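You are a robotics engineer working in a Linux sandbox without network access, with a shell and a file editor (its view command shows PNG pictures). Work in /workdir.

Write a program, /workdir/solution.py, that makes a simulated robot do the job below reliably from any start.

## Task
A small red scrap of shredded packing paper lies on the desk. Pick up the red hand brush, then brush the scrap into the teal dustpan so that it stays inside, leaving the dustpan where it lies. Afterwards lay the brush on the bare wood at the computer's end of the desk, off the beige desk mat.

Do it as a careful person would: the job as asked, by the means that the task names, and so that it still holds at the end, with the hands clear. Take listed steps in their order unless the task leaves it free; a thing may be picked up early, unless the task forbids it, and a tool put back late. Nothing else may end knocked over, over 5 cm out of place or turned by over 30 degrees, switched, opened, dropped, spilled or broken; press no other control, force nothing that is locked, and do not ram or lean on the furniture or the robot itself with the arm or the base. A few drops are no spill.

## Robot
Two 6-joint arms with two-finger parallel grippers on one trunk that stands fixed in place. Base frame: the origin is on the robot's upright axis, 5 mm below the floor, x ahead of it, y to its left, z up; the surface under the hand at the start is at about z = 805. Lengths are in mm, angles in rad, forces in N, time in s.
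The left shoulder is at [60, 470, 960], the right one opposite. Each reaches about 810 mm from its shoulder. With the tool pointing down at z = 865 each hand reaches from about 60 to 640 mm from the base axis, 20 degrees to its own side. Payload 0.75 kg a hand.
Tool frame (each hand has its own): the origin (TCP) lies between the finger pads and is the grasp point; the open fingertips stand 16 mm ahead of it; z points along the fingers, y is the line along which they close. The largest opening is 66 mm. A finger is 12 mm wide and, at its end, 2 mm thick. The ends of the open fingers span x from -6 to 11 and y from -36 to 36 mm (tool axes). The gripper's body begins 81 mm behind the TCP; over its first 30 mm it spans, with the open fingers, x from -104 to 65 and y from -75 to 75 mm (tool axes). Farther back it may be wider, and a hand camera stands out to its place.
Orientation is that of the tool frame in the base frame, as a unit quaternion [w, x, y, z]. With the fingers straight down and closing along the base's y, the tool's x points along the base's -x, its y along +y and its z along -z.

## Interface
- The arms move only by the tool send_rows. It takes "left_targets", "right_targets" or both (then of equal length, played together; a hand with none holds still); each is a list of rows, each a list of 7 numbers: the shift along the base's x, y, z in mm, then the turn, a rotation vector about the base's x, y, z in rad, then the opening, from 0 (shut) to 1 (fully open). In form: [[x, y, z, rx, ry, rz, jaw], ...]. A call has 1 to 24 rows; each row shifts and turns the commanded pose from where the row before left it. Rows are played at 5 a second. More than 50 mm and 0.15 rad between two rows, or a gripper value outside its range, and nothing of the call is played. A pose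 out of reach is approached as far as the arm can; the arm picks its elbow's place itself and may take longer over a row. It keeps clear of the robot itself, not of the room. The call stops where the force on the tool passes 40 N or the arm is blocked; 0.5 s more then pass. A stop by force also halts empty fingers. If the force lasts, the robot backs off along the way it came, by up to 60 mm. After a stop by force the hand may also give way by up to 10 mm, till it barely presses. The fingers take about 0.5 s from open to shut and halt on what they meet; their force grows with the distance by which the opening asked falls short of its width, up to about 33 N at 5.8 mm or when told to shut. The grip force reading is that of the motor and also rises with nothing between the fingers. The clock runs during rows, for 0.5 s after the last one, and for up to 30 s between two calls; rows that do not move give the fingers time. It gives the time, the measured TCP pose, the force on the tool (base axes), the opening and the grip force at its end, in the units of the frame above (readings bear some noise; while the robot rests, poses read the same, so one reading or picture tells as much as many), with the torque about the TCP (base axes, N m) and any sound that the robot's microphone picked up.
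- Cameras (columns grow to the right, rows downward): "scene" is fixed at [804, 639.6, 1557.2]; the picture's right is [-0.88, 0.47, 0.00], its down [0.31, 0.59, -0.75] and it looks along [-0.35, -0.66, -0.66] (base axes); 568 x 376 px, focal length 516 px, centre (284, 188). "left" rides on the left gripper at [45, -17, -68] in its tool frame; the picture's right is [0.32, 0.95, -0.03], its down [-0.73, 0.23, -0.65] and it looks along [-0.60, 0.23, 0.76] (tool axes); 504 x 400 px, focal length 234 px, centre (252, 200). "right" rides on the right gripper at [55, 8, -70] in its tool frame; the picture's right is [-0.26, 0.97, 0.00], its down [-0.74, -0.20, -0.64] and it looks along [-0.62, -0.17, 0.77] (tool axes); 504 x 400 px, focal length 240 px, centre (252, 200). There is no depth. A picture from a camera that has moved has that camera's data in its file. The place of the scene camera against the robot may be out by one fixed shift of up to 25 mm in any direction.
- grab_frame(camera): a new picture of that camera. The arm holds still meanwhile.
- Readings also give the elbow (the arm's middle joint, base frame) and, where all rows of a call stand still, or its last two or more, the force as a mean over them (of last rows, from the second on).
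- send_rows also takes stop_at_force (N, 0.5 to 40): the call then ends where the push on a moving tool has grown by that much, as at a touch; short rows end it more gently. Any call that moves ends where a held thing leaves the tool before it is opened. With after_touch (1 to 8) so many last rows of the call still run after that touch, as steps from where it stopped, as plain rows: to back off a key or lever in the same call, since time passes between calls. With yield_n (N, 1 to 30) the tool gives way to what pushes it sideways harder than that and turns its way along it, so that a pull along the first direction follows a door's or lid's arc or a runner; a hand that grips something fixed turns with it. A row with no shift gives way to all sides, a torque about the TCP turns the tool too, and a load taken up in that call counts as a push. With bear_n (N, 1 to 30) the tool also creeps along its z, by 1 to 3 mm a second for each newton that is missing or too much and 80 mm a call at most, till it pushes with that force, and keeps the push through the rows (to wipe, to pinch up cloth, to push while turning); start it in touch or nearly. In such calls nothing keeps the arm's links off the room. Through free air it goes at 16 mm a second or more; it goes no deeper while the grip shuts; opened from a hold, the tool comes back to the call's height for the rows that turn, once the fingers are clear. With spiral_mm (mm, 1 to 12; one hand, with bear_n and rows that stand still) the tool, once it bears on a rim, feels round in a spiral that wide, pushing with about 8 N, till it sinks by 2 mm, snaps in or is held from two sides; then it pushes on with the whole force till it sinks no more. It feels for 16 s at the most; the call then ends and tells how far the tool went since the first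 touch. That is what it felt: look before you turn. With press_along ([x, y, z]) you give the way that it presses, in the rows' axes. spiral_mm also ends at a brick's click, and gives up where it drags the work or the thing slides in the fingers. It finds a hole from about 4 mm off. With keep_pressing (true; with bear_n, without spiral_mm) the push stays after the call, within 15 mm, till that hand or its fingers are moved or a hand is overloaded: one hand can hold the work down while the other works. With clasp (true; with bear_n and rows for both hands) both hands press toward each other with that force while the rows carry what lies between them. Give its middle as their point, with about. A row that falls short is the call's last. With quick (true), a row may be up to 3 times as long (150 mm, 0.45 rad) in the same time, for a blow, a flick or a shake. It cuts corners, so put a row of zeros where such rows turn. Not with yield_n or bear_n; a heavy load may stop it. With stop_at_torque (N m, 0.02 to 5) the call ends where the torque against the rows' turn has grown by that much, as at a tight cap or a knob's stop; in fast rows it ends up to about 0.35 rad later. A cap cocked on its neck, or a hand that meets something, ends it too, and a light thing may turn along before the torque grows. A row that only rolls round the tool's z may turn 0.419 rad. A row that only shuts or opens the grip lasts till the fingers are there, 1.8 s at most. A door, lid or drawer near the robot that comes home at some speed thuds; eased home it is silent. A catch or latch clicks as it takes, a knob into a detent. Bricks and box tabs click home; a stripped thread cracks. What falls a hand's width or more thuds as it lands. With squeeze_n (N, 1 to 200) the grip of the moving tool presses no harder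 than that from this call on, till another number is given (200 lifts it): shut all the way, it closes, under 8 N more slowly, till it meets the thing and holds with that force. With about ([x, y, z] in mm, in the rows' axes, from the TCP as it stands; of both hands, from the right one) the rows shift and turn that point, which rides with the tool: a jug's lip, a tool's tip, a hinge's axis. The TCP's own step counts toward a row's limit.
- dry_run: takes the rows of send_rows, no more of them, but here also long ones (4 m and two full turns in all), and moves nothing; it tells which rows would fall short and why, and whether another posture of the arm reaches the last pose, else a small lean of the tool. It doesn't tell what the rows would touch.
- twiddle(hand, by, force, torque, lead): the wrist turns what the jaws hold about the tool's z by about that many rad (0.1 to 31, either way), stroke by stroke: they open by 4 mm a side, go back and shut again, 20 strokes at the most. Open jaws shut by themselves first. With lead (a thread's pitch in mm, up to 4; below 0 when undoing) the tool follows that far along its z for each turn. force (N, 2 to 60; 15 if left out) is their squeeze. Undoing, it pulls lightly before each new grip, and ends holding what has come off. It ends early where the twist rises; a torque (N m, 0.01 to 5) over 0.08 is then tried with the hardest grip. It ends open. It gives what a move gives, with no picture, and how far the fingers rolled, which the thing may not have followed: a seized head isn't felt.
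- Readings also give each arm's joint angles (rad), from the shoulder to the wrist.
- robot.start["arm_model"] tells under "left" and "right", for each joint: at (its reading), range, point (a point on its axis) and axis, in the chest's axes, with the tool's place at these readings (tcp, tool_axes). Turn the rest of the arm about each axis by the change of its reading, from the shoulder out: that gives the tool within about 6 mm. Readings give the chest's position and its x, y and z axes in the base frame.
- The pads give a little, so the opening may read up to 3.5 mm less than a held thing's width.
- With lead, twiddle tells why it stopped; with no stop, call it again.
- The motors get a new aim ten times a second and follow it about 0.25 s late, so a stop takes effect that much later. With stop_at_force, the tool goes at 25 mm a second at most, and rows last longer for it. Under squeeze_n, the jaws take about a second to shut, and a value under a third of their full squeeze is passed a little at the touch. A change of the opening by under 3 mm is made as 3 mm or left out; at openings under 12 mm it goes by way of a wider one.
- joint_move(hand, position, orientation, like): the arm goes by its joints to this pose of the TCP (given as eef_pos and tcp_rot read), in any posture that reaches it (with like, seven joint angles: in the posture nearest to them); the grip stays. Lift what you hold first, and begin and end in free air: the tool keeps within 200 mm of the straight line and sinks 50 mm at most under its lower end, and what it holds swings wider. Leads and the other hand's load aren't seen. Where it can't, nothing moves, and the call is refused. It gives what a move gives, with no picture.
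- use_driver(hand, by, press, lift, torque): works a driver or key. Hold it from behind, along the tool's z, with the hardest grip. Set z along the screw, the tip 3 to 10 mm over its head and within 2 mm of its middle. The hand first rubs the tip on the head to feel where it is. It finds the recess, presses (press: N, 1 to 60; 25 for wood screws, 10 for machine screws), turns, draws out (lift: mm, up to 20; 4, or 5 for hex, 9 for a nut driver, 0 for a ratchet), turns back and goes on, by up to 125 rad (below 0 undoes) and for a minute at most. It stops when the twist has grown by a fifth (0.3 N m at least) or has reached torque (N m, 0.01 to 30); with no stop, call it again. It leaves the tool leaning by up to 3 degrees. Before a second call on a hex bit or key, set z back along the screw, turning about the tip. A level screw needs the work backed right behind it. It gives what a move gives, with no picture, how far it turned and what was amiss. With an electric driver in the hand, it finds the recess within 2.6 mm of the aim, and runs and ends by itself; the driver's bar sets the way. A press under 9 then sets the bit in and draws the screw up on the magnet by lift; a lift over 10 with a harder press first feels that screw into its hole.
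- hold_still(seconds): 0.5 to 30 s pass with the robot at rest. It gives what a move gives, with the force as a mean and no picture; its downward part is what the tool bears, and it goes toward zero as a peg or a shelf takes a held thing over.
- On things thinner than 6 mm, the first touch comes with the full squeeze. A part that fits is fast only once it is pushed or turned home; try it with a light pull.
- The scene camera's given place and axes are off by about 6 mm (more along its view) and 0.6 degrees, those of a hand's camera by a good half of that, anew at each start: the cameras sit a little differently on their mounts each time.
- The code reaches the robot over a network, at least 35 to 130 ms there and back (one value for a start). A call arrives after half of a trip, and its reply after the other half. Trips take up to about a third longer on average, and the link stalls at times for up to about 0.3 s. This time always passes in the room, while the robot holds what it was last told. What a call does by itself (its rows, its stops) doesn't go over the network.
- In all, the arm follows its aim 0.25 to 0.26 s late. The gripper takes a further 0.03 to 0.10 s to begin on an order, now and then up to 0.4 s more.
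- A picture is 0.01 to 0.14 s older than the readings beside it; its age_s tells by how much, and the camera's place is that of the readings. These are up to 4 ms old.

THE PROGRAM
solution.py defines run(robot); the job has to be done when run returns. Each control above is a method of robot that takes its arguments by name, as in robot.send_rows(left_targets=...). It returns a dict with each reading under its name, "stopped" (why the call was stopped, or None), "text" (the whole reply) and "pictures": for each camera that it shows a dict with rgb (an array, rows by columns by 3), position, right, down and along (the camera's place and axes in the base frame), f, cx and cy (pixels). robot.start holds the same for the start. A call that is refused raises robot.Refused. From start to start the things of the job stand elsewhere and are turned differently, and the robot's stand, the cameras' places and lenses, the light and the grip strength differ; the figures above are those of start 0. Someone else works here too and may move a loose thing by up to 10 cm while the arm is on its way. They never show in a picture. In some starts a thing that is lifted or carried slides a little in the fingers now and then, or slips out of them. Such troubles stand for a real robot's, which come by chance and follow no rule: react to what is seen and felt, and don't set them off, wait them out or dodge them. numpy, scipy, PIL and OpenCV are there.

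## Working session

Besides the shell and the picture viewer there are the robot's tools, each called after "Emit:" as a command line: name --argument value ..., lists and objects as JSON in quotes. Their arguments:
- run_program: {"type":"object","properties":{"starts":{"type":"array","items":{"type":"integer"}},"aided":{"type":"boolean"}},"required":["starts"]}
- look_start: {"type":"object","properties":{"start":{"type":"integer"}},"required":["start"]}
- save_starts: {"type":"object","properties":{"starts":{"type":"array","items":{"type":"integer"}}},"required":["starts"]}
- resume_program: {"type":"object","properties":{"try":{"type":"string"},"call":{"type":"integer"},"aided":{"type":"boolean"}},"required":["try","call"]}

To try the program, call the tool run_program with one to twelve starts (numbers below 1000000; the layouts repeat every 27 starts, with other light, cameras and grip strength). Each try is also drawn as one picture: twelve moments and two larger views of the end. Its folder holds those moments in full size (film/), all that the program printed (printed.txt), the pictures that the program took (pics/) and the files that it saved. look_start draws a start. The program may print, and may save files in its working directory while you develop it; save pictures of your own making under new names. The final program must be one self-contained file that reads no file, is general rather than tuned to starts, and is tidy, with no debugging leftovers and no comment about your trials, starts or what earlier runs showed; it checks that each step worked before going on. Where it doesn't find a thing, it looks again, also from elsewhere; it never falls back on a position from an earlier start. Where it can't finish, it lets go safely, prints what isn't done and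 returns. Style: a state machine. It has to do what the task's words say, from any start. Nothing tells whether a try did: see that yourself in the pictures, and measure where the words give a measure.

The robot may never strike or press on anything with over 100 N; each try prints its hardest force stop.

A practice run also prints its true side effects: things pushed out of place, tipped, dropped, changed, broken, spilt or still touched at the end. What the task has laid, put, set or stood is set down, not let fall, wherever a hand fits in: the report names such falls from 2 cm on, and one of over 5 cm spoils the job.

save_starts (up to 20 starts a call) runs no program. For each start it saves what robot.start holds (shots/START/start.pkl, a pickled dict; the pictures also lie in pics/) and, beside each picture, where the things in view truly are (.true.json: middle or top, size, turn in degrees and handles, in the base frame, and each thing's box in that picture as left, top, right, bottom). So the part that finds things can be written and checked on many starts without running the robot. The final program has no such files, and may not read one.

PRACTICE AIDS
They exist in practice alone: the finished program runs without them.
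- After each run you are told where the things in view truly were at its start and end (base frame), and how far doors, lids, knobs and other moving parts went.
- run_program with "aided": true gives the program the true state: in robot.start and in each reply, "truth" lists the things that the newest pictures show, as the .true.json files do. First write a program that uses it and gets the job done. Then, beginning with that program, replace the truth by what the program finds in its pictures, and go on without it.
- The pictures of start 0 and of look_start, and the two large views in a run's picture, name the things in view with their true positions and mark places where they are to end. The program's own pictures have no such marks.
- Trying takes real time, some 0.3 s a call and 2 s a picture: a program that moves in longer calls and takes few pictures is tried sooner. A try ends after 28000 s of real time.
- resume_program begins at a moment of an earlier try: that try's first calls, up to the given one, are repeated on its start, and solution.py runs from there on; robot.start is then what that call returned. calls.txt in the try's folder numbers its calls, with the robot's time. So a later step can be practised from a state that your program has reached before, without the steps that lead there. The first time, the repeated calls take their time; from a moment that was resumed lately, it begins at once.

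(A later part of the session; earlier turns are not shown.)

```bash
cd /workdir; cat src/00_head.py src/10_arm.py src/20_view.py
```

```text
"""Brush a scrap of paper into a dustpan, then lay the brush on the bare wood.

The left hand works the brush and the right hand carries the camera that watches it.
Held by the end of its handle, the brush hinges between the finger pads, so its front
bristles stay on the desk under their own weight. Every picture of the dustpan and the
brush also refines the calibration of the arms and cameras. Lengths are in mm; angles
are in rad, except for those of the brush and of the plans, which are in degrees.
"""
import heapq
from dataclasses import dataclass

import cv2
import numpy as np
from scipy import ndimage
from scipy.spatial.transform import Rotation


class Trouble(Exception):
    """A step did not work."""


# ---------------------------------------------------------------- geometry

DOWN = np.diag([-1.0, 1.0, -1.0])


def frame(rotation, position):
    out = np.tile(np.eye(4), (*np.shape(rotation)[:-2], 1, 1))
    out[..., :3, :3], out[..., :3, 3] = rotation, position
    return out


def nudge(step):
    """The frame of a shift and a rotation vector."""
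    return frame(cv2.Rodrigues(np.array(step[3:], float))[0], step[:3])


def turn_of(rotation):
    return Rotation.from_matrix(rotation).as_rotvec()


def difference(goal, start):
    """The shift and turn, in base axes, that lead from one frame to another."""
    return np.r_[goal[:3, 3] - start[:3, 3], turn_of(goal[:3, :3] @ start[:3, :3].T)]


def advance(start, step):
    return frame(nudge(step)[:3, :3] @ start[:3, :3], start[:3, 3] + step[:3])


def raised(pose, height):
    return frame(pose[:3, :3], pose[:3, 3] + [0, 0, height])


def apply(pose, points):
    return np.asarray(points) @ np.swapaxes(pose[..., :3, :3], -1, -2) + (pose[:3, 3] if pose.ndim == 2 else pose[:, None, :3, 3])


def spin(degrees, axis, toward):
    """Rotations that turn one axis toward another."""
    out = np.tile(np.eye(3), (*np.shape(degrees), 1, 1))
    cosine, sine = np.cos(np.radians(degrees)), np.sin(np.radians(degrees))
    out[..., axis, axis] = out[..., toward, toward] = cosine
    out[..., toward, axis], out[..., axis, toward] = sine, -sine
    return out


def attitude(heading, pitch=0.0, lean=0.0):
    """Rotations by a heading, then a lean about that heading, then a nose-down pitch."""
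    return spin(heading, 0, 1) @ spin(lean, 1, 2) @ spin(pitch, 2, 0)


def direction(degrees):
    return np.stack([np.cos(np.radians(degrees)), np.sin(np.radians(degrees))], -1)


def bearing(vector):
    return np.degrees(np.arctan2(vector[1], vector[0]))


def wrap(degrees):
    return (degrees + 180) % 360 - 180


def length(vectors):
    return np.linalg.norm(vectors, axis=-1)


# ---------------------------------------------------------------- arms

class Arm:
    """One arm's kinematics and its motion, with an allowance for the joints' friction."""

    JOINTS = [0, 1, 3, 4, 5, 6]
    PLAY = np.array([0.003, 0.021, 0.009, 0.006, 0.007, 0.003])
    WRIST = 200.0

    def __init__(self, robot, hand):
        self.robot, self.hand = robot, hand
        model = robot.start["arm_model"][hand]
        chest = np.array(robot.start["chest position"])
        self.zero = np.array(model["at"])[self.JOINTS]
        self.limits = np.array(model["range"])[self.JOINTS]
        self.points = np.array(model["point"])[self.JOINTS] + chest
        axes = np.array(model["axis"])[self.JOINTS]
        self.axes = axes / length(axes)[:, None]
        tool_axes = Rotation.from_matrix(np.array(model["tool_axes"]).T).as_matrix()
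        self.tool = frame(tool_axes, model["tcp"] + chest)
        self.shoulder = self.points[1]
        self.bias = np.zeros(6)
        self.trend = np.zeros(6)
        self.jaw = 1.0
        self.read(robot.start)
        self.command = self.home = self.measured
        self.aim = self.joints

    def read(self, reply):
        w, x, y, z = reply[self.hand + "_tcp_rot"]
        rotation = Rotation.from_quat([x, y, z, w]).as_matrix()
        self.measured = frame(rotation, reply[self.hand + "_eef_pos"])
        angles = np.array(reply[self.hand + "_joint angles"])[self.JOINTS]
        self.joints = self.inverse(self.measured, angles)[0]
        self.width = reply[self.hand + "_grip_width"]

    def links(self, joints):
        poses = [np.eye(4)]
        for axis, point, angle in zip(self.axes, self.points, joints - self.zero):
            rotation = cv2.Rodrigues(axis * angle)[0]
            poses.append(poses[-1] @ frame(rotation, point - rotation @ point))
        return poses

    def forward(self, joints):
        return self.links(joints)[-1] @ self.tool

    def inverse(self, goal, joints):
        """The joint angles near the given ones that reach a pose, and the remaining error."""
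        weight = np.repeat([1.0, self.WRIST], 3)
        for _ in range(60):
            links = self.links(joints)
            pose = links[-1] @ self.tool
            error = difference(goal, pose) * weight
            if length(error) < 0.01:
                break
            axes = np.array([link[:3, :3] @ axis for link, axis in zip(links, self.axes)])
            points = np.array([apply(link, point) for link, point in zip(links, self.points)])
            slope = np.hstack([np.cross(axes, pose[:3, 3] - points), axes]) * weight
            step = np.linalg.solve(slope @ slope.T + 4 * np.eye(6), slope @ error)
            joints = np.clip(joints + step / max(1, np.abs(step).max() / 0.3), *self.limits.T)
        return joints, length(error)

    def send(self, rows, **options):
        for first in range(0, len(rows), 24):
            batch = [[*map(float, row), self.jaw] for row in rows[first:first + 24]]
            reply = self.robot.send_rows(**{self.hand + "_targets": batch}, **options)
            self.read(reply)
            trouble = reply["stopped"] or next((key for key in reply if "out of reach" in key), None)
            if trouble:
                self.command, self.aim = self.measured, self.joints
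                raise Trouble(trouble)

    def follow(self, path, **options):
        """Run through joint angles, and learn from where the joints come to rest."""
        rows = []
        for joints in path:
            self.trend = np.clip(self.trend + (joints - self.aim) / 0.001, -1, 1)
            command = self.forward(joints + self.bias + self.PLAY * self.trend)
            step = difference(command, self.command)
            parts = int(max(length(step[:3]) / 49, length(step[3:]) / 0.149)) + 1
            rows += [step / parts] * parts
            self.command, self.aim = command, joints
        self.send(rows, **options)
        self.bias -= 0.5 * np.clip(self.joints - self.aim, -0.04, 0.04)

    def set_jaw(self, opening):
        self.jaw = float(opening)
        self.send(np.zeros((3, 6)))


# ---------------------------------------------------------------- pictures

def loft(sections, chamfer):
    """The corners of a convex part, from its sections (x, half width, bottom, top)."""
    flat = 1 - chamfer
    ring = {(a * y, b * z) for y, z in ((1, flat), (flat, 1)) for a in (-1, 1) for b in (-1, 1)}
    return np.array([[x, y * half, (low + high + z * (high - low)) / 2]
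                     for x, half, low, high in sections for y, z in sorted(ring)], float)


# The dustpan's origin is the middle of its lip, and x leads into it.
# The brush's origin, its tip, is the front edge of its bristles, and x leads ahead.
SHAPES = {
    "pan": [("teal", loft([(3, 122, 0, 2), (161, 122, 0, 47), (215, 122, 0, 48)], 0)),
            ("teal", loft([(206, 12, 32, 52), (333, 10, 44, 62), (341, 3, 52, 54)], 0.55)),
            ("dark", loft([(0, 121, 1, 1.5), (45, 121, 6, 7)], 0))],
    "brush": [("red", loft([(2, 13, 46, 59), (-35, 17, 45, 60), (-156, 17.5, 46, 58)], 0.3)),
              ("red", loft([(-133, 11.5, 48, 68), (-265, 10, 55, 78), (-278, 5, 63, 71)], 0.5))],
}
TUFTS = [("straw", loft([(6, 22, 0, 48), (-156, 22, 0, 48)], 0))]


class View:
    """A picture of a hand's camera, split into the colours that matter."""

    def __init__(self, hand, picture, arms):
        self.hand = hand
        self.joints = {name: arm.joints for name, arm in arms.items()}
        axes = np.array([picture["right"], picture["down"], picture["along"]]).T
        self.mount = np.linalg.inv(arms[hand].measured) @ frame(Rotation.from_matrix(axes).as_matrix(), picture["position"])
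        self.focal = picture["f"]
        self.centre = np.array([picture["cx"], picture["cy"]]) - 0.5
        rgb = cv2.GaussianBlur(np.asarray(picture["rgb"], np.float32), (0, 0), 0.7)
        value = rgb.max(2)
        grey = (value < 0.45 * np.percentile(value, 85)) & (np.ptp(rgb, axis=2) < 0.25 * value)
        if grey.sum() > 2000:
            cast = rgb[grey].mean(0)
            rgb *= cast.mean() / cast
        self.rgb = rgb
        self.white = np.percentile(rgb.max(2), 85)
        logs = np.log(rgb + 8)
        self.red, self.yellow = logs[..., 0] - logs[..., 1], logs[..., 1] - logs[..., 2]
        self.masks = {
            "teal": (self.red < -0.16) & (self.yellow > -0.1 + 0.2 * self.red),
            "red": self.red - 0.5 * np.maximum(self.yellow, 0) > 0.36,
            "dark": (rgb.max(2) < 0.52 * self.white) & (np.abs(self.red) < 0.16),
        }
        self.outlines = {colour: self.outline(mask) for colour, mask in self.masks.items()}

    def project(self, points):
        """The pixels of points in the camera's frame."""
        return self.centre + self.focal * points[..., :2] / np.maximum(points[..., 2:], 10)

    def on_plane(self, camera, pixels, height):
        """Where the rays through pixels meet a level plane."""
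        flat = (np.asarray(pixels, float) - self.centre) / self.focal
        rays = flat @ camera[:3, :2].T + camera[:3, 2]
        return camera[:2, 3] + rays[..., :2] * (height - camera[2, 3]) / np.minimum(rays[..., 2:], -0.05)

    @staticmethod
    def sample(image, pixels):
        pixels = pixels.astype(np.float32)
        return cv2.remap(image.astype(np.float32), pixels[..., 0], pixels[..., 1], cv2.INTER_LINEAR)

    def outline(self, mask):
        """Points and outward normals where a mask borders on something bright."""
        contours = cv2.findContours(mask.astype(np.uint8), cv2.RETR_LIST, cv2.CHAIN_APPROX_NONE)[0]
        kept = [contour[::2, 0] for contour in contours if len(contour) > 50]
        if not kept:
            return np.zeros((0, 2)), np.zeros((0, 2))
        points = np.vstack(kept)
        slope = np.stack(np.gradient(cv2.GaussianBlur(mask.astype(np.float32), (0, 0), 1.5))[::-1], -1)
        normals = -slope[points[:, 1], points[:, 0]]
        normals /= length(normals)[:, None] + 1e-6
        offsets = np.linspace(-2, 3, 11)
        profile = self.sample(self.rgb, points[:, None] + offsets[:, None] * normals[:, None])
        inner, outer = profile[:, :1], profile[:, -1:]
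        contrast = ((outer - inner) ** 2).sum(2)
        share = np.clip(((profile - inner) * (outer - inner)).sum(2) / (contrast + 1), 0, 1)
        points = points + normals * (3.25 - 0.5 * share.sum(1))[:, None]
        clear = (outer.max((1, 2)) > 0.52 * self.white) & (contrast[:, 0] > (0.2 * self.white) ** 2)
        return points[clear], normals[clear]

    def silhouette(self, shape, pose):
        image = np.zeros(self.red.shape, np.uint8)
        for _, corners in shape:
            cv2.fillConvexPoly(image, cv2.convexHull(self.project(apply(pose, corners)).round().astype(np.int32)), 1)
        return image

    def hide(self, shape, pose, colours):
        """Forget the outlines of these colours where a shape stands before them."""
        zone = cv2.dilate(self.silhouette(shape, pose), np.ones((15, 15), np.uint8))
        for colour in colours:
            points, normals = self.outlines[colour]
            kept = self.sample(zone, points[None])[0] == 0 if len(points) else []
            self.outlines[colour] = points[kept], normals[kept]

    def match(self, shape, colour, pose):
        """Pair each outline point with the nearest edge of a shape that faces the same way.

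        Gives the distances to those edges, their parts across the edges, and how those
        parts change with a step of the shape.
        """
        points, normals = self.outlines[colour]
        hulls = [corners[cv2.convexHull(self.project(apply(pose, corners)).astype(np.float32),
                                        returnPoints=False)[:, 0]]
                 for part_colour, corners in shape if part_colour == colour]
        starts = apply(pose, np.vstack(hulls))
        ends = apply(pose, np.vstack([np.roll(hull, -1, 0) for hull in hulls]))
        edges = self.project(ends) - self.project(starts)
        outward = edges[:, ::-1] * [1, -1] / (length(edges)[:, None] + 1e-6)
        offset = points[:, None] - self.project(starts)
        along = np.clip((offset * edges).sum(2) / (length(edges) ** 2 + 1e-6), 0, 1)
        distance = length(offset - along[..., None] * edges) + 1e3 * (normals @ outward.T < 0.8)
        each, nearest = np.arange(len(points)), distance.argmin(1)
        starts, ends, outward = starts[nearest], ends[nearest], outward[nearest]
        share = along[each, nearest, None]
        share = share * starts[:, 2:] / (share * starts[:, 2:] + (1 - share) * ends[:, 2:])
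        spots = starts + share * (ends - starts)
        depth = np.maximum(spots[:, 2:], 10)
        pull = (np.c_[outward, -(outward * spots[:, :2] / depth).sum(1)] * self.focal / depth) @ pose[:3, :3]
        slope = np.c_[pull, np.cross(apply(np.linalg.inv(pose), spots), pull)]
        return distance[each, nearest], (offset[each, nearest] * outward).sum(1), slope

    def fit(self, shape, pose, spread):
        """Fit a shape to the outlines, from a pose in the camera's frame with that covariance."""
        step, stiffness = np.zeros(6), np.linalg.inv(spread)
        colour = shape[0][0]
        for gate in (45, 35, 25, 18, 12, 8, 6, 4, 3, 3):
            information, force = np.zeros((6, 6)), -stiffness @ step
            for each in {part[0] for part in shape} if gate <= 6 else [colour]:
                distance, error, slope = self.match(shape, each, pose @ nudge(step))
                weight = np.maximum(1 - (distance / gate) ** 2, 0) ** 2 / max(2.0, gate / 3) ** 2
                information += slope.T * weight @ slope
                force += slope.T * weight @ error
            step = step + np.linalg.solve(information + stiffness, force)
        pose = pose @ nudge(step)
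        hits = (self.match(shape, colour, pose)[0] < 2).sum()
        zone = cv2.dilate(self.silhouette(shape, pose), np.ones((25, 25), np.uint8))
        nearby = self.sample(zone, self.outlines[colour][0][None]).sum() if hits else 1
        hull = cv2.convexHull(self.project(apply(pose, np.vstack([part[1] for part in shape]))).astype(np.float32))
        return Fit(step, information, hits, hits / max(nearby, 1), 2.2 * hits / cv2.arcLength(hull, True),
                   np.sqrt(step @ stiffness @ step))


@dataclass
class Fit:
    step: np.ndarray
    information: np.ndarray
    hits: int           # outline points that lie on the shape
    agreement: float    # their share of the outline points round about
    coverage: float     # the share of the shape's outline that they cover
    surprise: float     # the step, in standard deviations

    @property
    def good(self):
        return self.hits >= 30 and self.agreement > 0.6 and self.surprise < 7
```

```bash
cd /workdir; cat src/30_world.py
```

```text
# ---------------------------------------------------------------- what is known

def pan_floor(local):
    """The height of the dustpan's ramp and floor at points of its own frame."""
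    depth, across = local[..., 0], local[..., 1]
    return np.where(depth < 45, depth * 0.17, 5.0) * ((depth > 0) & (depth < 215) & (np.abs(across) < 122))


def pan_room(local, height):
    """How far points are from the dustpan's walls and handle. Height above them counts double."""
    depth, across, height = (np.asarray(part, np.float32) for part in (local[..., 0], np.abs(local[..., 1]), height))
    room = np.inf
    for first, last, inner, outer, top in ((0, 215, 119, 123, np.clip(0.29 * depth + 1, 2, 48)),
                                           (196, 215, 0, 123, 48), (206, 342, 0, 12, 62)):
        beside = np.sqrt((depth - np.clip(depth, first, last)) ** 2 + (across - np.clip(across, inner, outer)) ** 2)
        room = np.minimum(room, np.maximum(beside, 2 * (height - top)))
    return room


@dataclass
class Edge:
    """A straight border of the bare wood."""

    inward: np.ndarray
    offset: float

    def room(self, points):
        return points[..., :2] @ self.inward - self.offset


@dataclass
class Scrap:
    place: np.ndarray
    half: np.ndarray    # from its middle to one end
    rim: float = 2.5
    contrast: float = 0.0

    @property
    def plain(self):
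        """Whether it was seen whole and beyond doubt."""
        return length(self.half) > 9 and self.contrast > 0.23

    def extent(self, way):
        return np.abs(way @ self.half) + self.rim


class World:
    """A Kalman filter over the errors of arms and cameras and the places of things."""

    SPREADS = {
        "left": [0.02, 0.012, 0.012, 0.04, 0.04, 0.03], "left camera": [3.5] * 3 + [0.006] * 3,
        "right": [0.02, 0.012, 0.012, 0.04, 0.04, 0.03], "right camera": [3.5] * 3 + [0.006] * 3,
        "shake": [0.7] * 3 + [0.002] * 3,       # of a single picture
        "desk": [12],                           # height
        "pan": [30, 30, 10],                    # x, y, heading
        "brush": [30, 30, 10, 1.5],             # x, y, heading, height over the desk
        "grip": [4, 1.5, 3, 1.0, 2.0],          # the TCP in the brush's frame, its skew and lean
        "rise": [3],                            # of the held brush's tip over the desk
    }
    WOOD_WIDTH = 435    # from the mat to the end of the desk
    OVERHANG = 35       # of the shelf, over the foot of what stands at the back

    def __init__(self, arms):
        self.arms = arms
        ends = np.cumsum([len(spread) for spread in self.SPREADS.values()])
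        self.index = {name: slice(end - len(spread), end) for (name, spread), end in zip(self.SPREADS.items(), ends)}
        self.state, self.covariance = np.zeros(ends[-1]), np.zeros((ends[-1], ends[-1]))
        for name in self.SPREADS:
            self.reset(name, 0)
        self.reset("desk", 802)
        self.known = set()
        self.held = False
        self.front = self.mat = self.back = self.shelf = self.end = None

    def __getitem__(self, name):
        return self.state[self.index[name]]

    def reset(self, name, value):
        block = self.index[name]
        self.state[block] = value
        self.covariance[block] = self.covariance[:, block] = 0
        self.loosen(name, self.SPREADS[name])

    def loosen(self, name, spread):
        self.covariance[self.index[name], self.index[name]] += np.diag(np.square(spread))

    @property
    def desk(self):
        return self["desk"][0]

    def tool(self, hand, joints):
        return self.arms[hand].forward(joints + self[hand])

    def camera(self, view):
        tool = self.tool(view.hand, view.joints[view.hand])
        return tool @ view.mount @ nudge(self[view.hand + " camera"] + self["shake"])

    def in_pan(self, points):
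        x, y, heading = self["pan"]
        (cosine, sine), ahead, left = direction(heading), points[..., 0] - x, points[..., 1] - y
        return np.stack([cosine * ahead + sine * left, cosine * left - sine * ahead], -1)

    def from_pan(self, local):
        x, y, heading = self["pan"]
        return np.asarray(local) @ direction([heading, heading + 90]) + [x, y]

    def lip(self):
        return self.from_pan([[0, -122], [0, 122]])

    def wood_room(self, points):
        return np.min([edge.room(points) for edge in (self.front, self.mat, self.back, self.end)], 0)

    def floor(self, points):
        return np.maximum(pan_floor(self.in_pan(points)), 3.0 * (self.mat.room(points) < 0))

    def plate_room(self, points):
        """How far points, given with their heights over the desk, are from the plate that carries the arms."""
        return np.maximum(points[..., 0] - 180, points[..., 2] + self.desk - 836)

    def skew(self):
        return attitude(self["grip"][3], 0, self["grip"][4])

    def held_brush(self, joints):
        """The pose of the brush that hinges in the left hand with its tip on the desk."""
        tool = self.tool("left", joints)
        axes, lever = tool[:3, :3] @ DOWN, self.skew() @ self["grip"][:3]
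        up = axes[2]
        cosine, sine = up[0] * lever[0] + up[2] * lever[2], up[0] * lever[2] - up[2] * lever[0]
        height = tool[2, 3] - self.desk - self["rise"][0] - up[1] * lever[1]
        swing = np.arctan2(sine, cosine) - np.arccos(np.clip(height / np.hypot(sine, cosine), -1, 1))
        rotation = axes @ attitude(0, np.degrees(swing)) @ self.skew()
        return frame(rotation, tool[:3, 3] - rotation @ self["grip"][:3])

    def pose(self, thing, view=None):
        if thing == "brush" and self.held:
            return self.held_brush(view.joints["left"] if view else self.arms["left"].joints)
        x, y, heading, *height = self[thing]
        return frame(attitude(heading), [x, y, self.desk + sum(height)])

    def relative(self, thing, view):
        return np.linalg.inv(self.camera(view)) @ self.pose(thing, view)

    def measure(self, thing, view):
        """Fit a thing near its expected place. Gives the fit and the estimate that would follow."""
        pose = self.relative(thing, view)
        back = np.linalg.inv(pose)
        slope = np.zeros((6, len(self.state)))
        for k in range(len(self.state)):
            self.state[k] += 1e-4
            slope[:, k] = difference(back @ self.relative(thing, view), np.eye(4)) / 1e-4
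            self.state[k] -= 1e-4
        wobble = [0.5, 0.5, 0.5, 0.02, 0.006, 0.004] if thing == "brush" else [0.5] * 3 + [0.002] * 3
        spread = slope @ self.covariance @ slope.T + np.diag(np.square(wobble))
        fit = view.fit(SHAPES[thing], pose, spread)
        gain = self.covariance @ slope.T @ np.linalg.inv(spread)
        learnt = spread - np.linalg.inv(np.linalg.inv(spread) + fit.information)
        return fit, (self.state + gain @ fit.step, self.covariance - gain @ learnt @ gain.T)

    def guesses(self, thing, view):
        """Places on the desk at which a thing would best cover the patches of its colour."""
        shape, camera = SHAPES[thing], self.camera(view)
        mask, back = view.masks[shape[0][0]], np.linalg.inv(camera)
        worth = np.where(mask, 1.0, np.where(view.masks["dark"], -0.05, -0.7)).astype(np.float32)
        middle = np.vstack([part[1] for part in shape[:2]]).mean(0) * [0.6 if thing == "pan" else 0.8, 0, 0.8]
        _, _, stats, centres = cv2.connectedComponentsWithStats(mask.astype(np.uint8))
        places = view.on_plane(camera, centres, self.desk + middle[2])
        patches = [k for k in np.argsort(-stats[:, 4]) if k and stats[k, 4] > 200 and 200 < length(places[k]) < 850]
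        ranked = []
        for k in patches[:2]:
            for heading in range(-180, 180, 15):
                rotation, tries = attitude(heading), []
                for shift in [(x, y, 0) for x in (-70, -35, 0, 35, 70) for y in ((-50, 0, 50) if thing == "pan" else (0,))]:
                    x, y = places[k] - (rotation @ (middle + shift))[:2]
                    cover = view.silhouette(shape, back @ frame(rotation, [x, y, self.desk]))
                    tries.append((float(np.vdot(worth, cover)), x, y, heading))
                ranked.append(max(tries))
        return [guess[1:] for guess in sorted(ranked, reverse=True)[:6] if guess[0] > 0]

    def search(self, thing, view):
        """Look for a thing all over a picture. Gives the best sure fit, if any, and its estimate."""
        before, block, found = (self.state, self.covariance), self.index[thing], []
        last, guesses = self[thing][:3], self.guesses(thing, view)
        if guesses and thing in self.known:
            guesses += [last + [*70 * direction(way), 0] for way in range(0, 360, 60)] + [last]
        for guess in guesses:
            self.state, self.covariance = before[0].copy(), before[1].copy()
            self.reset(thing, guess if thing == "pan" else [*guess, 1.5])
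            self[thing][:3] = self.measure(thing, view)[1][0][block][:3]
            fit, after = self.measure(thing, view)
            move = after[0][block][:3] - last
            near = thing in self.known and length(move[:2]) < 130 and abs(wrap(move[2])) < 35
            pinned = fit.hits >= 55 and np.diag(after[1])[block].max() < 5 ** 2
            if fit.good and fit.agreement > 0.85 and (fit.coverage > 0.4 or near and pinned):
                found.append((fit, after))
        self.state, self.covariance = before
        return max(found, key=lambda entry: entry[0].hits, default=(None, None))

    def learn(self, view):
        """Take in a picture. Gives the things that it shows."""
        self.reset("shake", 0)
        for hand in self.arms:
            self.loosen(hand, [0.0005] * 6)
        if self.held:
            self.reset("rise", self.floor(self.pose("brush", view)[:2, 3]))
            self.loosen("grip", [0.7, 0.1, 0.4, 0.1, 0.3])
        seen = set()
        for thing in ("brush", "pan"):
            if thing == "pan" and "brush" in self.known:
                view.hide(SHAPES["brush"] + TUFTS, self.relative("brush", view), ("teal", "dark"))
            fit, after = self.measure(thing, view) if thing in self.known else (None, None)
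            good = fit is not None and fit.good
            if not (good and fit.agreement > 0.9 and fit.surprise < 4.5 or thing == "brush" and self.held):
                rival, elsewhere = self.search(thing, view)
                if rival and (not good or rival.hits > 1.1 * fit.hits or rival.surprise < fit.surprise - 3):
                    good, after = True, elsewhere
            if good:
                self.state, self.covariance = after
                seen.add(thing)
        self.known |= seen
        return seen

    def wood_seen(self, view, places):
        """How much like bare wood places of the desk look in a picture, and which of them it shows."""
        back = np.linalg.inv(self.camera(view))
        hidden = np.any([*view.masks.values(), view.silhouette(SHAPES["pan"], self.relative("pan", view))], 0)

        def at(image, points):
            spots = apply(back, np.concatenate([points, np.full(points.shape[:-1] + (1,), self.desk)], -1))
            return view.sample(image, view.project(spots)) * (spots[..., 2] > 50)

        ring = self.from_pan(direction(np.arange(0, 360, 2.0)) * [[[150]], [[170]], [[190]]] + [105, 0])
        warmth, hue = view.red + view.yellow, view.red - view.yellow
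        usable = (at(~hidden, ring) > 0.99) & (at(warmth, ring) > 0.2)
        if usable.sum() < 20:
            return np.zeros((2, *places.shape[:-1]))
        wood = np.clip((warmth / np.median(at(warmth, ring)[usable]) - 0.55) / 0.25, 0, 1)
        wood *= np.clip(2 - np.abs(hue - np.median(at(hue, ring)[usable])) / 0.07, 0, 1)
        return at(wood * ~hidden, places), at(~hidden, places) + 0.15 * at(view.masks["dark"], places)

    def map_desk(self, views):
        """Find the desk's front edge, the mat's edge and the foot of what stands at the back."""
        self.reset("shake", 0)
        middle, ticks = self.from_pan([105, 0]), np.arange(-450, 451, 2.0)
        places = middle + np.stack(np.meshgrid(ticks, ticks), -1)
        wood, shown = np.sum([self.wood_seen(view, places) for view in views], 0)
        wood = np.where(shown > 0.1, np.minimum(1.5 * wood / np.maximum(shown, 0.1), 1), np.nan)

        def best_edge(heading, nearest, farthest, span):
            inward, along = direction([heading, heading + 90])
            offsets = np.arange(-farthest - 8, -nearest + 8, 1.0)
            points = offsets[:, None, None] * inward + np.arange(*span, 3.0)[:, None] * along
            strip = ndimage.correlate1d(View.sample(wood, (points + 450) / 2), np.ones(7) / 7, axis=0)
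            support = 3 * np.nansum(strip[8:] - strip[:-8], 1)
            return support.max(), Edge(inward, middle @ inward + offsets[4 + support.argmax()])

        corners = [(best_edge(heading, 100, 420, (-120, 330)), best_edge(heading - 90, 120, 420, (-250, 250)))
                   for heading in np.arange(-15, 15.1, 0.5)]
        front, mat = max(corners, key=lambda corner: corner[0][0] + corner[1][0])
        ahead = bearing(front[1].inward)
        back = max((best_edge(ahead + 180 + skew, 100, 400, (-170, 70)) for skew in range(-12, 13)),
                   key=lambda edge: edge[0])
        if front[0] < 90 or mat[0] < 70 or back[0] < 40:
            return False
        self.front, self.mat, self.back = front[1], mat[1], back[1]
        foot = np.linalg.solve([self.mat.inward, self.back.inward], [self.mat.offset + 200, self.back.offset])
        self.shelf = Edge(-self.front.inward, -foot @ self.front.inward + self.OVERHANG)
        self.end = Edge(-self.mat.inward, -self.mat.offset - self.WOOD_WIDTH)
        return True

    def scraps(self, view):
        """The specks of a picture that are redder than all around them, have a scrap's shape and lie on the desk."""
        camera = self.camera(view)
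        redness = cv2.GaussianBlur(view.red - 0.5 * np.maximum(view.yellow, 0), (0, 0), 0.9)
        dark_red = redness - 0.3 * cv2.GaussianBlur(np.log(view.rgb[..., 1] + 8), (0, 0), 0.9)
        excess = cv2.morphologyEx(dark_red, cv2.MORPH_TOPHAT, cv2.getStructuringElement(cv2.MORPH_ELLIPSE, (13, 13)))
        labels, _ = ndimage.label(excess > 0.11, np.ones((3, 3)))
        barred = cv2.dilate(view.silhouette(SHAPES["brush"], self.relative("brush", view)), np.ones((5, 5), np.uint8))
        barred = np.pad(barred[4:-4, 4:-4], 4, constant_values=1)
        found = []
        for label in np.flatnonzero(np.bincount(labels.ravel()) >= 14)[1:]:
            speck = labels == label
            pixels = np.argwhere(speck & (excess > 0.35 * excess[speck].max()))[:, ::-1]
            height = self.desk + 2 + self.floor(view.on_plane(camera, pixels.mean(0), self.desk + 3))
            points = view.on_plane(camera, pixels, height)
            place = points.mean(0)
            on_desk = min(self.front.room(place) - 4, self.back.room(place) + 3, self.mat.room(place) + 120,
                          self.end.room(place) + 10) > 0
            if not on_desk or len(pixels) < 8 or barred[speck].mean() > 0.15:
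                continue
            variances, axes = np.linalg.eigh(np.cov(points.T))
            width, size = np.sqrt(12 * np.abs(variances))
            distance = cv2.distanceTransform((~speck).astype(np.uint8), cv2.DIST_L2, 3)
            ring = (distance > 2) & (distance < 5)
            stand_out = np.mean([image[speck].max() - np.percentile(image[ring], 90) for image in (redness, dark_red)])
            contrast = stand_out / (0.8 - min(np.median(redness[ring]), 0.1))
            if max(14, 1.6 * width) < size < 36 and contrast > 0.2:
                found.append(Scrap(place, axes[:, 1] * size / 2, contrast=contrast))
        return found
```

```bash
cd /workdir; cat src/40_plan.py
```

```text
# ---------------------------------------------------------------- plans

# A stance of the held brush is (x, y, heading, pitch, lean), with x and y those of its tip.
# A style of stroke is (bearing from the heading, pitch, lean, how far the scrap is to lie
# ahead of the tip, run-up, follow-through, risk).
STYLES = np.array(
    [(side * angle, pitch, -side * 22, ahead, 24, -13, angle_risk + pitch_risk)
     for side in (1, -1)
     for angle, angle_risk in ((55, 1.2), (66, 0.6), (77, 0.2), (88, 0), (100, 0), (112, 0.4))
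     for pitch, ahead, pitch_risk in ((4, -28, 0), (6, -21, 0.1), (10, -16, 0.3), (14, -13, 0.7), (17, -11, 1.5))]
    + [(angle, 12, 0, 0, 16, -6, 0.5 + abs(angle) / 40) for angle in (-15, 0, 15)]
    + [(180 + angle, 22, 0, -12, 32, 0, 0.9 + abs(angle) / 40) for angle in (-30, -15, 0, 15, 30)])

BRISTLES = np.array([(x, y, 0) for x in (0, -8, -16, -24, -33, -43, -54, -66, -79, -93, -107, -121, -135, -150)
                     for y in (-13, 13)] + [(0, -4, 0), (0, 4, 0)], float)
STOCK = np.array([(x, side * y, z) for x, y, z in ((2, 13, 45), (2, 13, 60), (-20, 16, 45), (-45, 17, 45), (-75, 17, 45))
                  for side in (-1, 1)], float)
SPINE = np.array([(x, 0, z) for x in range(0, -280, -15) for z in (15, 50)], float)
GRIPPER = np.array([(x, y, z) for x, z in ((65, -81), (-104, -111)) for y in (-75, 75)], float)
BULK = np.array([(0, 0, -20, 45), (0, 0, -110, 85), (-115, 0, -115, 60), (0, 0, -200, 60)], float)   # balls round a hand
TILTS = np.arange(-10, 61, 10.0)


def hazard(room):
    """What little room costs, counted in strokes."""
    return 4 * np.exp(-np.maximum(room, -8) / 4) + np.maximum(-8 - room, 0)


def between(start, end, step):
    """Points from one to another, at most a step apart in each coordinate."""
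    return np.linspace(start, end, int(np.max(np.abs(np.subtract(end, start)) / step)) + 2)


def aimed(rotation, mount, spot, height, column=0.0, row=-0.35):
    """Tool poses at a height over a spot that put it at a place in the picture, given in focal lengths."""
    sight = np.stack(np.broadcast_arrays(column, row, 1.0), -1) @ mount[:3, :3].T
    lens, ray = rotation @ mount[:3, 3], (rotation @ sight[..., None])[..., 0]
    return frame(rotation, spot + ray * ((height + lens[..., 2]) / np.minimum(ray[..., 2], -0.1))[..., None] - lens)


@dataclass
class Stroke:
    scrap: np.ndarray
    target: np.ndarray
    style: int
    start: np.ndarray
    end: np.ndarray


class Planner:
    """Finds strokes that lead the scrap into the dustpan, and ways for the brush between them."""

    REACH = 578     # from shoulder to wrist; a straighter arm reads its friction as a collision
    FREE_MAT = 105  # farther onto the mat stands the mouse
    DEPTH = 115     # to which the scrap is swept into the dustpan

    def __init__(self, world):
        self.world = world
        self.failures = []

    def placed(self, place, angles, points):
        """Points of the brush at stances, with their heights over the desk."""
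        tip = np.concatenate([place, self.world.floor(place)[..., None]], -1)
        return tip[..., None, :] + points @ np.swapaxes(attitude(*np.moveaxis(angles, -1, 0)), -1, -2)

    def hand_risks(self, place, angles):
        """The risk to the hand at stances, for each tilt that it can take about the hinge."""
        world = self.world
        tcp = self.placed(place, angles, world["grip"][None, :3])
        axes = attitude(angles[..., :1], -TILTS, angles[..., 2:]) @ DOWN
        corners = tcp[..., None, :] + GRIPPER @ np.swapaxes(axes, -1, -2)
        wrist = tcp + [0, 0, world.desk] - Arm.WRIST * axes[..., 2] - world.arms["left"].shoulder
        rooms = (self.REACH - length(wrist), (length(wrist[..., :2]) - 170) / 2,
                 np.minimum(corners[..., 2] - 40, world.plate_room(corners) - 35).min(-1), world.plate_room(tcp) - 40,
                 world.shelf.room(corners).min(-1))
        return sum(map(hazard, rooms)) + ((TILTS - 20) / 80) ** 2

    def hand(self, stance):
        """The pose of the left tool that gives the brush a stance."""
        risks = self.hand_risks(stance[:2], stance[2:])
        tilt = np.average(TILTS, weights=np.exp((risks.min() - risks) / 0.05))
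        rotation = attitude(*stance[2:]) @ self.world.skew().T @ attitude(0, -stance[3] - tilt) @ DOWN
        return raised(frame(rotation, self.placed(stance[:2], stance[2:], self.world["grip"][None, :3])[0]), self.world.desk)

    def risk(self, place, angles):
        """The risk of stances: to strike something, to leave the desk or to be out of reach."""
        world = self.world
        body = self.placed(place, angles, np.vstack([BRISTLES, STOCK]))
        depth, across = np.moveaxis(world.in_pan(place), -1, 0)
        # The bristles bend only sideways, so end on they would catch the lip and shove the dustpan.
        lip = np.maximum(np.maximum(np.abs(depth) - 8, np.abs(across) - 130),
                         np.abs(wrap(angles[..., 0] - world["pan"][2])) - 42)
        rooms = (pan_room(world.in_pan(body), body[..., 2] + 3).min(-1) - 4, world.back.room(body).min(-1), lip,
                 world.front.room(place) - 14, world.end.room(place) - 14, world.plate_room(body).min(-1) - 6,
                 np.maximum(world.mat.room(body) + self.FREE_MAT, 2 * (body[..., 2] - 40)).min(-1))
        return sum(map(hazard, rooms)) + self.hand_risks(place, angles).min(-1)

    def scrap_risk(self, start, ends):
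        """The risk of straight ways for the scrap."""
        world = self.world
        points = np.linspace(start, ends, 60)[2:]
        local = world.in_pan(points)
        rooms = (pan_room(local, 0) - 10, world.front.room(points) - 22, world.end.room(points) - 22,
                 world.mat.room(points) - 15, world.back.room(points) - 12)
        crossing = ((local[0, :, 0] < 10) & (local[-1, :, 0] > 10) & (np.abs(local[-1, :, 1]) < 122))
        slant = wrap(bearing((ends - start).T) - world["pan"][2])
        return sum(map(hazard, rooms)).max(0) + crossing * (slant / 60) ** 2

    def strokes(self, scrap, targets):
        """The best stroke to each target, with its cost."""
        distance, course = length(targets - scrap.place), bearing((targets - scrap.place).T)
        headings = wrap(course[:, None] - STYLES[:, 0])
        target, style = np.nonzero((headings > -115) & (headings < 30))
        _, pitch, lean, ahead, run_up, through, cost = STYLES[style].T
        heading, way = headings[target, style], direction(course[target])
        angles = np.c_[heading, pitch, lean]
        touch = scrap.place - ahead[:, None] * direction(heading)
        starts = touch - way * (run_up + scrap.extent(way))[:, None]
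        ends = touch + way * (distance[target] + through)[:, None]
        places = np.linspace(starts, ends, 14)
        bristles = self.placed(places, angles, BRISTLES[6:28:4] * [1, 0, 0])
        propped = (self.world.floor(bristles) > bristles[..., 2]).any(-1).mean(0)
        cost = cost * (0.6 + distance[target] / 250) + self.risk(places, angles).max(0) + 4 * propped
        for place, failure in self.failures:
            if length(place - scrap.place) < 30:
                unlike = length((angles - failure.start[2:]) / [20, 10, 20]) + np.abs(STYLES[failure.style, 0] - STYLES[style, 0]) / 40
                cost += 1.5 * np.exp(-unlike)
        for k in np.unique(target):
            best = np.where(target == k, cost, np.inf).argmin()
            yield k, 1 + distance[k] / 400 + cost[best], Stroke(
                scrap.place, targets[k], style[best], np.r_[starts[best], angles[best]], np.r_[ends[best], angles[best]])

    def route(self, scrap):
        """The cheapest chain of strokes that ends in the dustpan, with its cost."""
        local = np.array([(depth, side * across) for depth in (-75, -48, -30, -16, 30, 70, 95, self.DEPTH, 180, 255, 300, 380)
                          for across in (15, 45, 70, 92, 146, 160, 178) for side in (-1, 1)], float)
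        nodes = self.world.from_pan(local)
        goals = (local[:, 0] > 80) & (local[:, 0] <= self.DEPTH) & (np.abs(local[:, 1]) < 80)
        shallow = goals * ((self.DEPTH - local[:, 0]) / 40 + (local[:, 1] / 130) ** 2)
        unsettled = np.ones(len(nodes), bool)
        queue = [(0, -1, -1, [])]
        while queue:
            cost, node, _, chain = heapq.heappop(queue)
            if chain:
                if goals[node]:
                    return cost, chain
                if not unsettled[node]:
                    continue
                unsettled[node] = False
                scrap = Scrap(nodes[node], np.zeros(2), 8)
            costs = cost + shallow + self.scrap_risk(scrap.place, nodes)
            distance = length(nodes - scrap.place)
            useful = unsettled & (distance > 20) & (distance < 300)
            useful = np.flatnonzero(useful & (costs < costs.min(where=useful, initial=np.inf) + 12))
            for k, more, stroke in self.strokes(scrap, nodes[useful]) if len(useful) else ():
                heapq.heappush(queue, (costs[useful[k]] + more, useful[k], node, chain + [stroke]))
        raise Trouble("no stroke leads into the dustpan")

    def withdrawal(self, stroke):
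        """The stance after a stroke that frees the scrap and lets the camera see it."""
        back = (stroke.start - stroke.end) / length(stroke.start - stroke.end)
        options = [(np.r_[stroke.end[:3], pitch, share * stroke.end[4]] + distance * back, share + (60 - distance) / 30)
                   for distance in (30, 45, 60) for share in (-1.25, 0, 1) for pitch in (stroke.end[3], stroke.end[3] + 8)]
        return min(options, key=lambda option: option[1] + self.risk(option[0][:2], option[0][2:]))[0]

    def drag_risk(self, place, angles, scrap):
        """The risk of stances on the way from one stroke to the next."""
        world = self.world
        heading, pitch, lean = np.moveaxis(angles, -1, 0)
        bristles = self.placed(place, angles, BRISTLES)
        scrap_room = np.maximum(length(bristles[..., :2] - scrap.place) - 16, 3 * (bristles[..., 2] - 12)).min(-1)
        # Steep bristles hook behind the top of the dustpan's ramp, unless the brush leans toward the lip.
        depth, across = np.moveaxis(world.in_pan(place), -1, 0)
        outward = lean * np.sin(np.radians(world["pan"][2] - heading))
        hooks = (depth > 0) & (depth < 65) & (np.abs(across) < 122) & (pitch > 6) & (outward < 19)
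        return (3 * self.risk(place, angles) + hazard(scrap_room / 2) + 3 * hooks + pitch / 200
                + np.maximum(5 - world.mat.room(place), 0) / 20 + np.maximum(80 - world.front.room(place), 0) / 100)

    def transfer(self, start, goal, scrap):
        """Stances that drag the brush from one to another, round the scrap and the dustpan's walls."""
        world = self.world
        corners = np.array([start[:2], goal[:2], world.from_pan([0, 0])]) - goal[:2]
        xs, ys = (goal[k] + 10 * np.arange(corners[:, k].min() // 10 - 8, corners[:, k].max() // 10 + 10) for k in (0, 1))
        headings = np.arange(goal[2] % 10 - 120, 30, 10)
        places = np.stack(np.meshgrid(xs, ys, indexing="ij"), -1)
        outward = 28 * np.sign(np.sin(np.radians(world["pan"][2] - start[2])))
        layers = [start[3:], goal[3:], (5, 0), (14, 0), (26, 0), (14, outward), (26, outward)]
        angles = np.array([[(heading, *layer) for layer in layers] for heading in headings])
        cost = np.stack([self.drag_risk(places[:, :, None], fan, scrap) for fan in angles], 2)
        node, last = ((*(np.abs(ticks - value).argmin() for ticks, value in zip((xs, ys, headings), stance)), layer)
                      for layer, stance in enumerate((start, goal)))
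        steps = 0.25 * length((np.stack(np.indices((3, 3, 3)), -1) - 1) * [1, 1, 1.5])
        switch = 0.8
        to_go = np.full(cost.shape, np.inf)
        to_go[last] = 0
        while True:
            stepped = ndimage.grey_erosion(to_go, structure=-steps[..., None], mode="nearest")
            better = cost + np.minimum(stepped, to_go.min(-1, keepdims=True) + switch)
            if not (better < np.minimum(to_go, to_go[node])).any():
                break
            to_go = np.minimum(to_go, better)
        padded, path = np.pad(to_go, 1, constant_values=np.inf)[..., 1:], [start]
        while node != last:
            x, y, heading, layer = node
            around = padded[x:x + 3, y:y + 3, heading:heading + 3, layer] + steps
            if around.min() < to_go[x, y, heading].min() + switch:
                node = (*np.add(node[:3], np.unravel_index(around.argmin(), around.shape)) - 1, layer)
            else:
                node = (x, y, heading, to_go[x, y, heading].argmin())
            path.append(np.r_[places[node[:2]], angles[node[2:]]])
        return [*ndimage.uniform_filter1d(np.array(path), 3, axis=0, mode="nearest")[1:-1], goal]

    def aside(self, stance, suspects, lens):
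        """A stance on open wood in which the brush is well out of the lines from a camera to some places."""
        world = self.world
        ticks = np.arange(-240, 241, 20.0)
        places = stance[:2] + np.stack(np.meshgrid(ticks, ticks), -1).reshape(-1, 1, 2)
        angles = np.array([(heading, 0, 0) for heading in np.arange(-100, 21, 10.0)])
        spine = self.placed(places, angles, SPINE[:22:4])[..., None, :2]
        sight = np.linspace(suspects, (suspects + lens[:2]) / 2, 4).reshape(-1, 2)
        rooms = (length(spine - sight).min((-2, -1)) - 40, world.front.room(places) - 80, world.end.room(places) - 80,
                 world.back.room(places) - 80, world.mat.room(places) - 30, pan_room(world.in_pan(places), 0) - 30)
        cost = (3 * self.risk(places, angles) + sum(hazard(room / 3) for room in rooms)
                + length(places - stance[:2]) / 300 + np.abs(angles[:, 0] + 80) / 40)
        place, heading = np.unravel_index(cost.argmin(), cost.shape)
        return np.r_[places[place, 0], angles[heading]]

    def resting_place(self):
        """The stance on the bare wood in which the brush is best clear of everything."""
        world = self.world
        ticks = np.arange(-330, 331, 10.0)
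        places = world.from_pan([105, 0]) + np.stack(np.meshgrid(ticks, ticks), -1).reshape(-1, 1, 2)
        angles = np.array([(heading, 0, 0) for heading in np.arange(-105, 21, 3.0)])
        body = self.placed(places, angles, np.linspace([0, 0, 0], [-278, 0, 0], 12))
        local = world.in_pan(body)
        ramp = length(local - np.clip(local, [0, -122], [200, 122]))
        rooms = (np.minimum(pan_room(local, 0), ramp) - 24, world.mat.room(body) - 40, world.front.room(body) - 35,
                 world.end.room(body) - 45, world.back.room(body) - 40)
        cost = sum(hazard(room.min(-1) / 2) for room in rooms) + self.hand_risks(places, angles).min(-1)
        place, heading = np.unravel_index(cost.argmin(), cost.shape)
        return np.r_[places[place, 0], angles[heading]]

    def viewpoints(self, target, mount, stance, left_tools, shunned):
        """Poses of the right tool from which its camera sees a place, the best first.

        The left tool will pass through the given poses and leave the brush in that stance.
        The camera keeps away from the shunned places.
        """
        world = self.world
        now, spot = world.tool("right", world.arms["right"].aim), np.r_[target, world.desk]
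        heading, pitch, lean, column, row, height = np.random.default_rng(0).uniform(
            [-100, -35, -35, -0.5, -0.6, 215], [75, 40, 35, 0.5, 0.2, 300], (4000, 6)).T
        tools = np.concatenate([[now], aimed(attitude(heading, pitch, lean) @ DOWN, mount, spot, height, column, row)])
        cameras, bulk = tools @ mount, apply(tools, BULK[:, :3])
        lenses, radii = cameras[:, :3, 3], BULK[:, 3]
        brush = self.placed(stance[:2], stance[2:], SPINE) + [0, 0, world.desk]
        left = apply(np.array(left_tools), BULK[:, :3])

        def gap(points, balls):
            return (length(points[..., None, :] - balls) - radii).min(-1)

        wanted = np.vstack([spot, apply(world.pose("pan"), SHAPES["pan"][0][1]), brush[1:20:2]])
        points = apply(np.linalg.inv(cameras), wanted)
        x, y = np.moveaxis(points[..., :2] / np.maximum(points[..., 2:], 10), -1, 0)
        rays = points @ mount[:3, :3].T
        by_fingers = mount[:3, 3] + rays * (9 - mount[0, 3]) / np.minimum(rays[..., :1], -1)
        margin = np.min([0.95 - np.abs(x), 0.75 - np.abs(y),
                         np.maximum(by_fingers[..., 2] - 25, 2 * (24 - np.abs(by_fingers[..., 1]))) / 150], 0)
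        rise = np.arange(8, 200, 8.0)
        sight = spot + rise[:, None] * ((lenses - spot) / (lenses - spot)[:, 2:])[:, None]
        free = np.min([pan_room(world.in_pan(sight), rise), length(sight[:, :12, None] - brush).min((1, 2))[:, None] - 20 + 0 * rise,
                       gap(sight, left[-1])], (0, 2))
        passage = np.linspace(bulk[0], bulk, 5)[1:]
        rooms = (self.REACH - 15 - length(bulk[:, -1] - world.arms["right"].shoulder),
                 (world.end.room(bulk) + 45 - radii).min(1), (world.shelf.room(bulk) - radii).min(1),
                 (gap(passage, left[0]) - radii).min((0, 2)) - 20,
                 np.min([gap(bulk, balls) - radii for balls in left], (0, 2)) - 20)
        cost = 5 * sum(map(hazard, rooms)) + hazard(np.maximum(free / 2, -2)) + hazard(np.maximum(60 * margin[:, 0], -4))
        cost += length(lenses - spot) ** 2 / (lenses - spot)[:, 2] / 200 + 3 * (margin[:, 1:] < 0).mean(1)
        cost[1:] += 0.3 + length(bulk[1:] - bulk[0]).max(1) / 400
        for place in shunned:
            cost += 4 * np.exp(-length(lenses - place) / 60)
        return tools[cost.argsort()[:30]]
```

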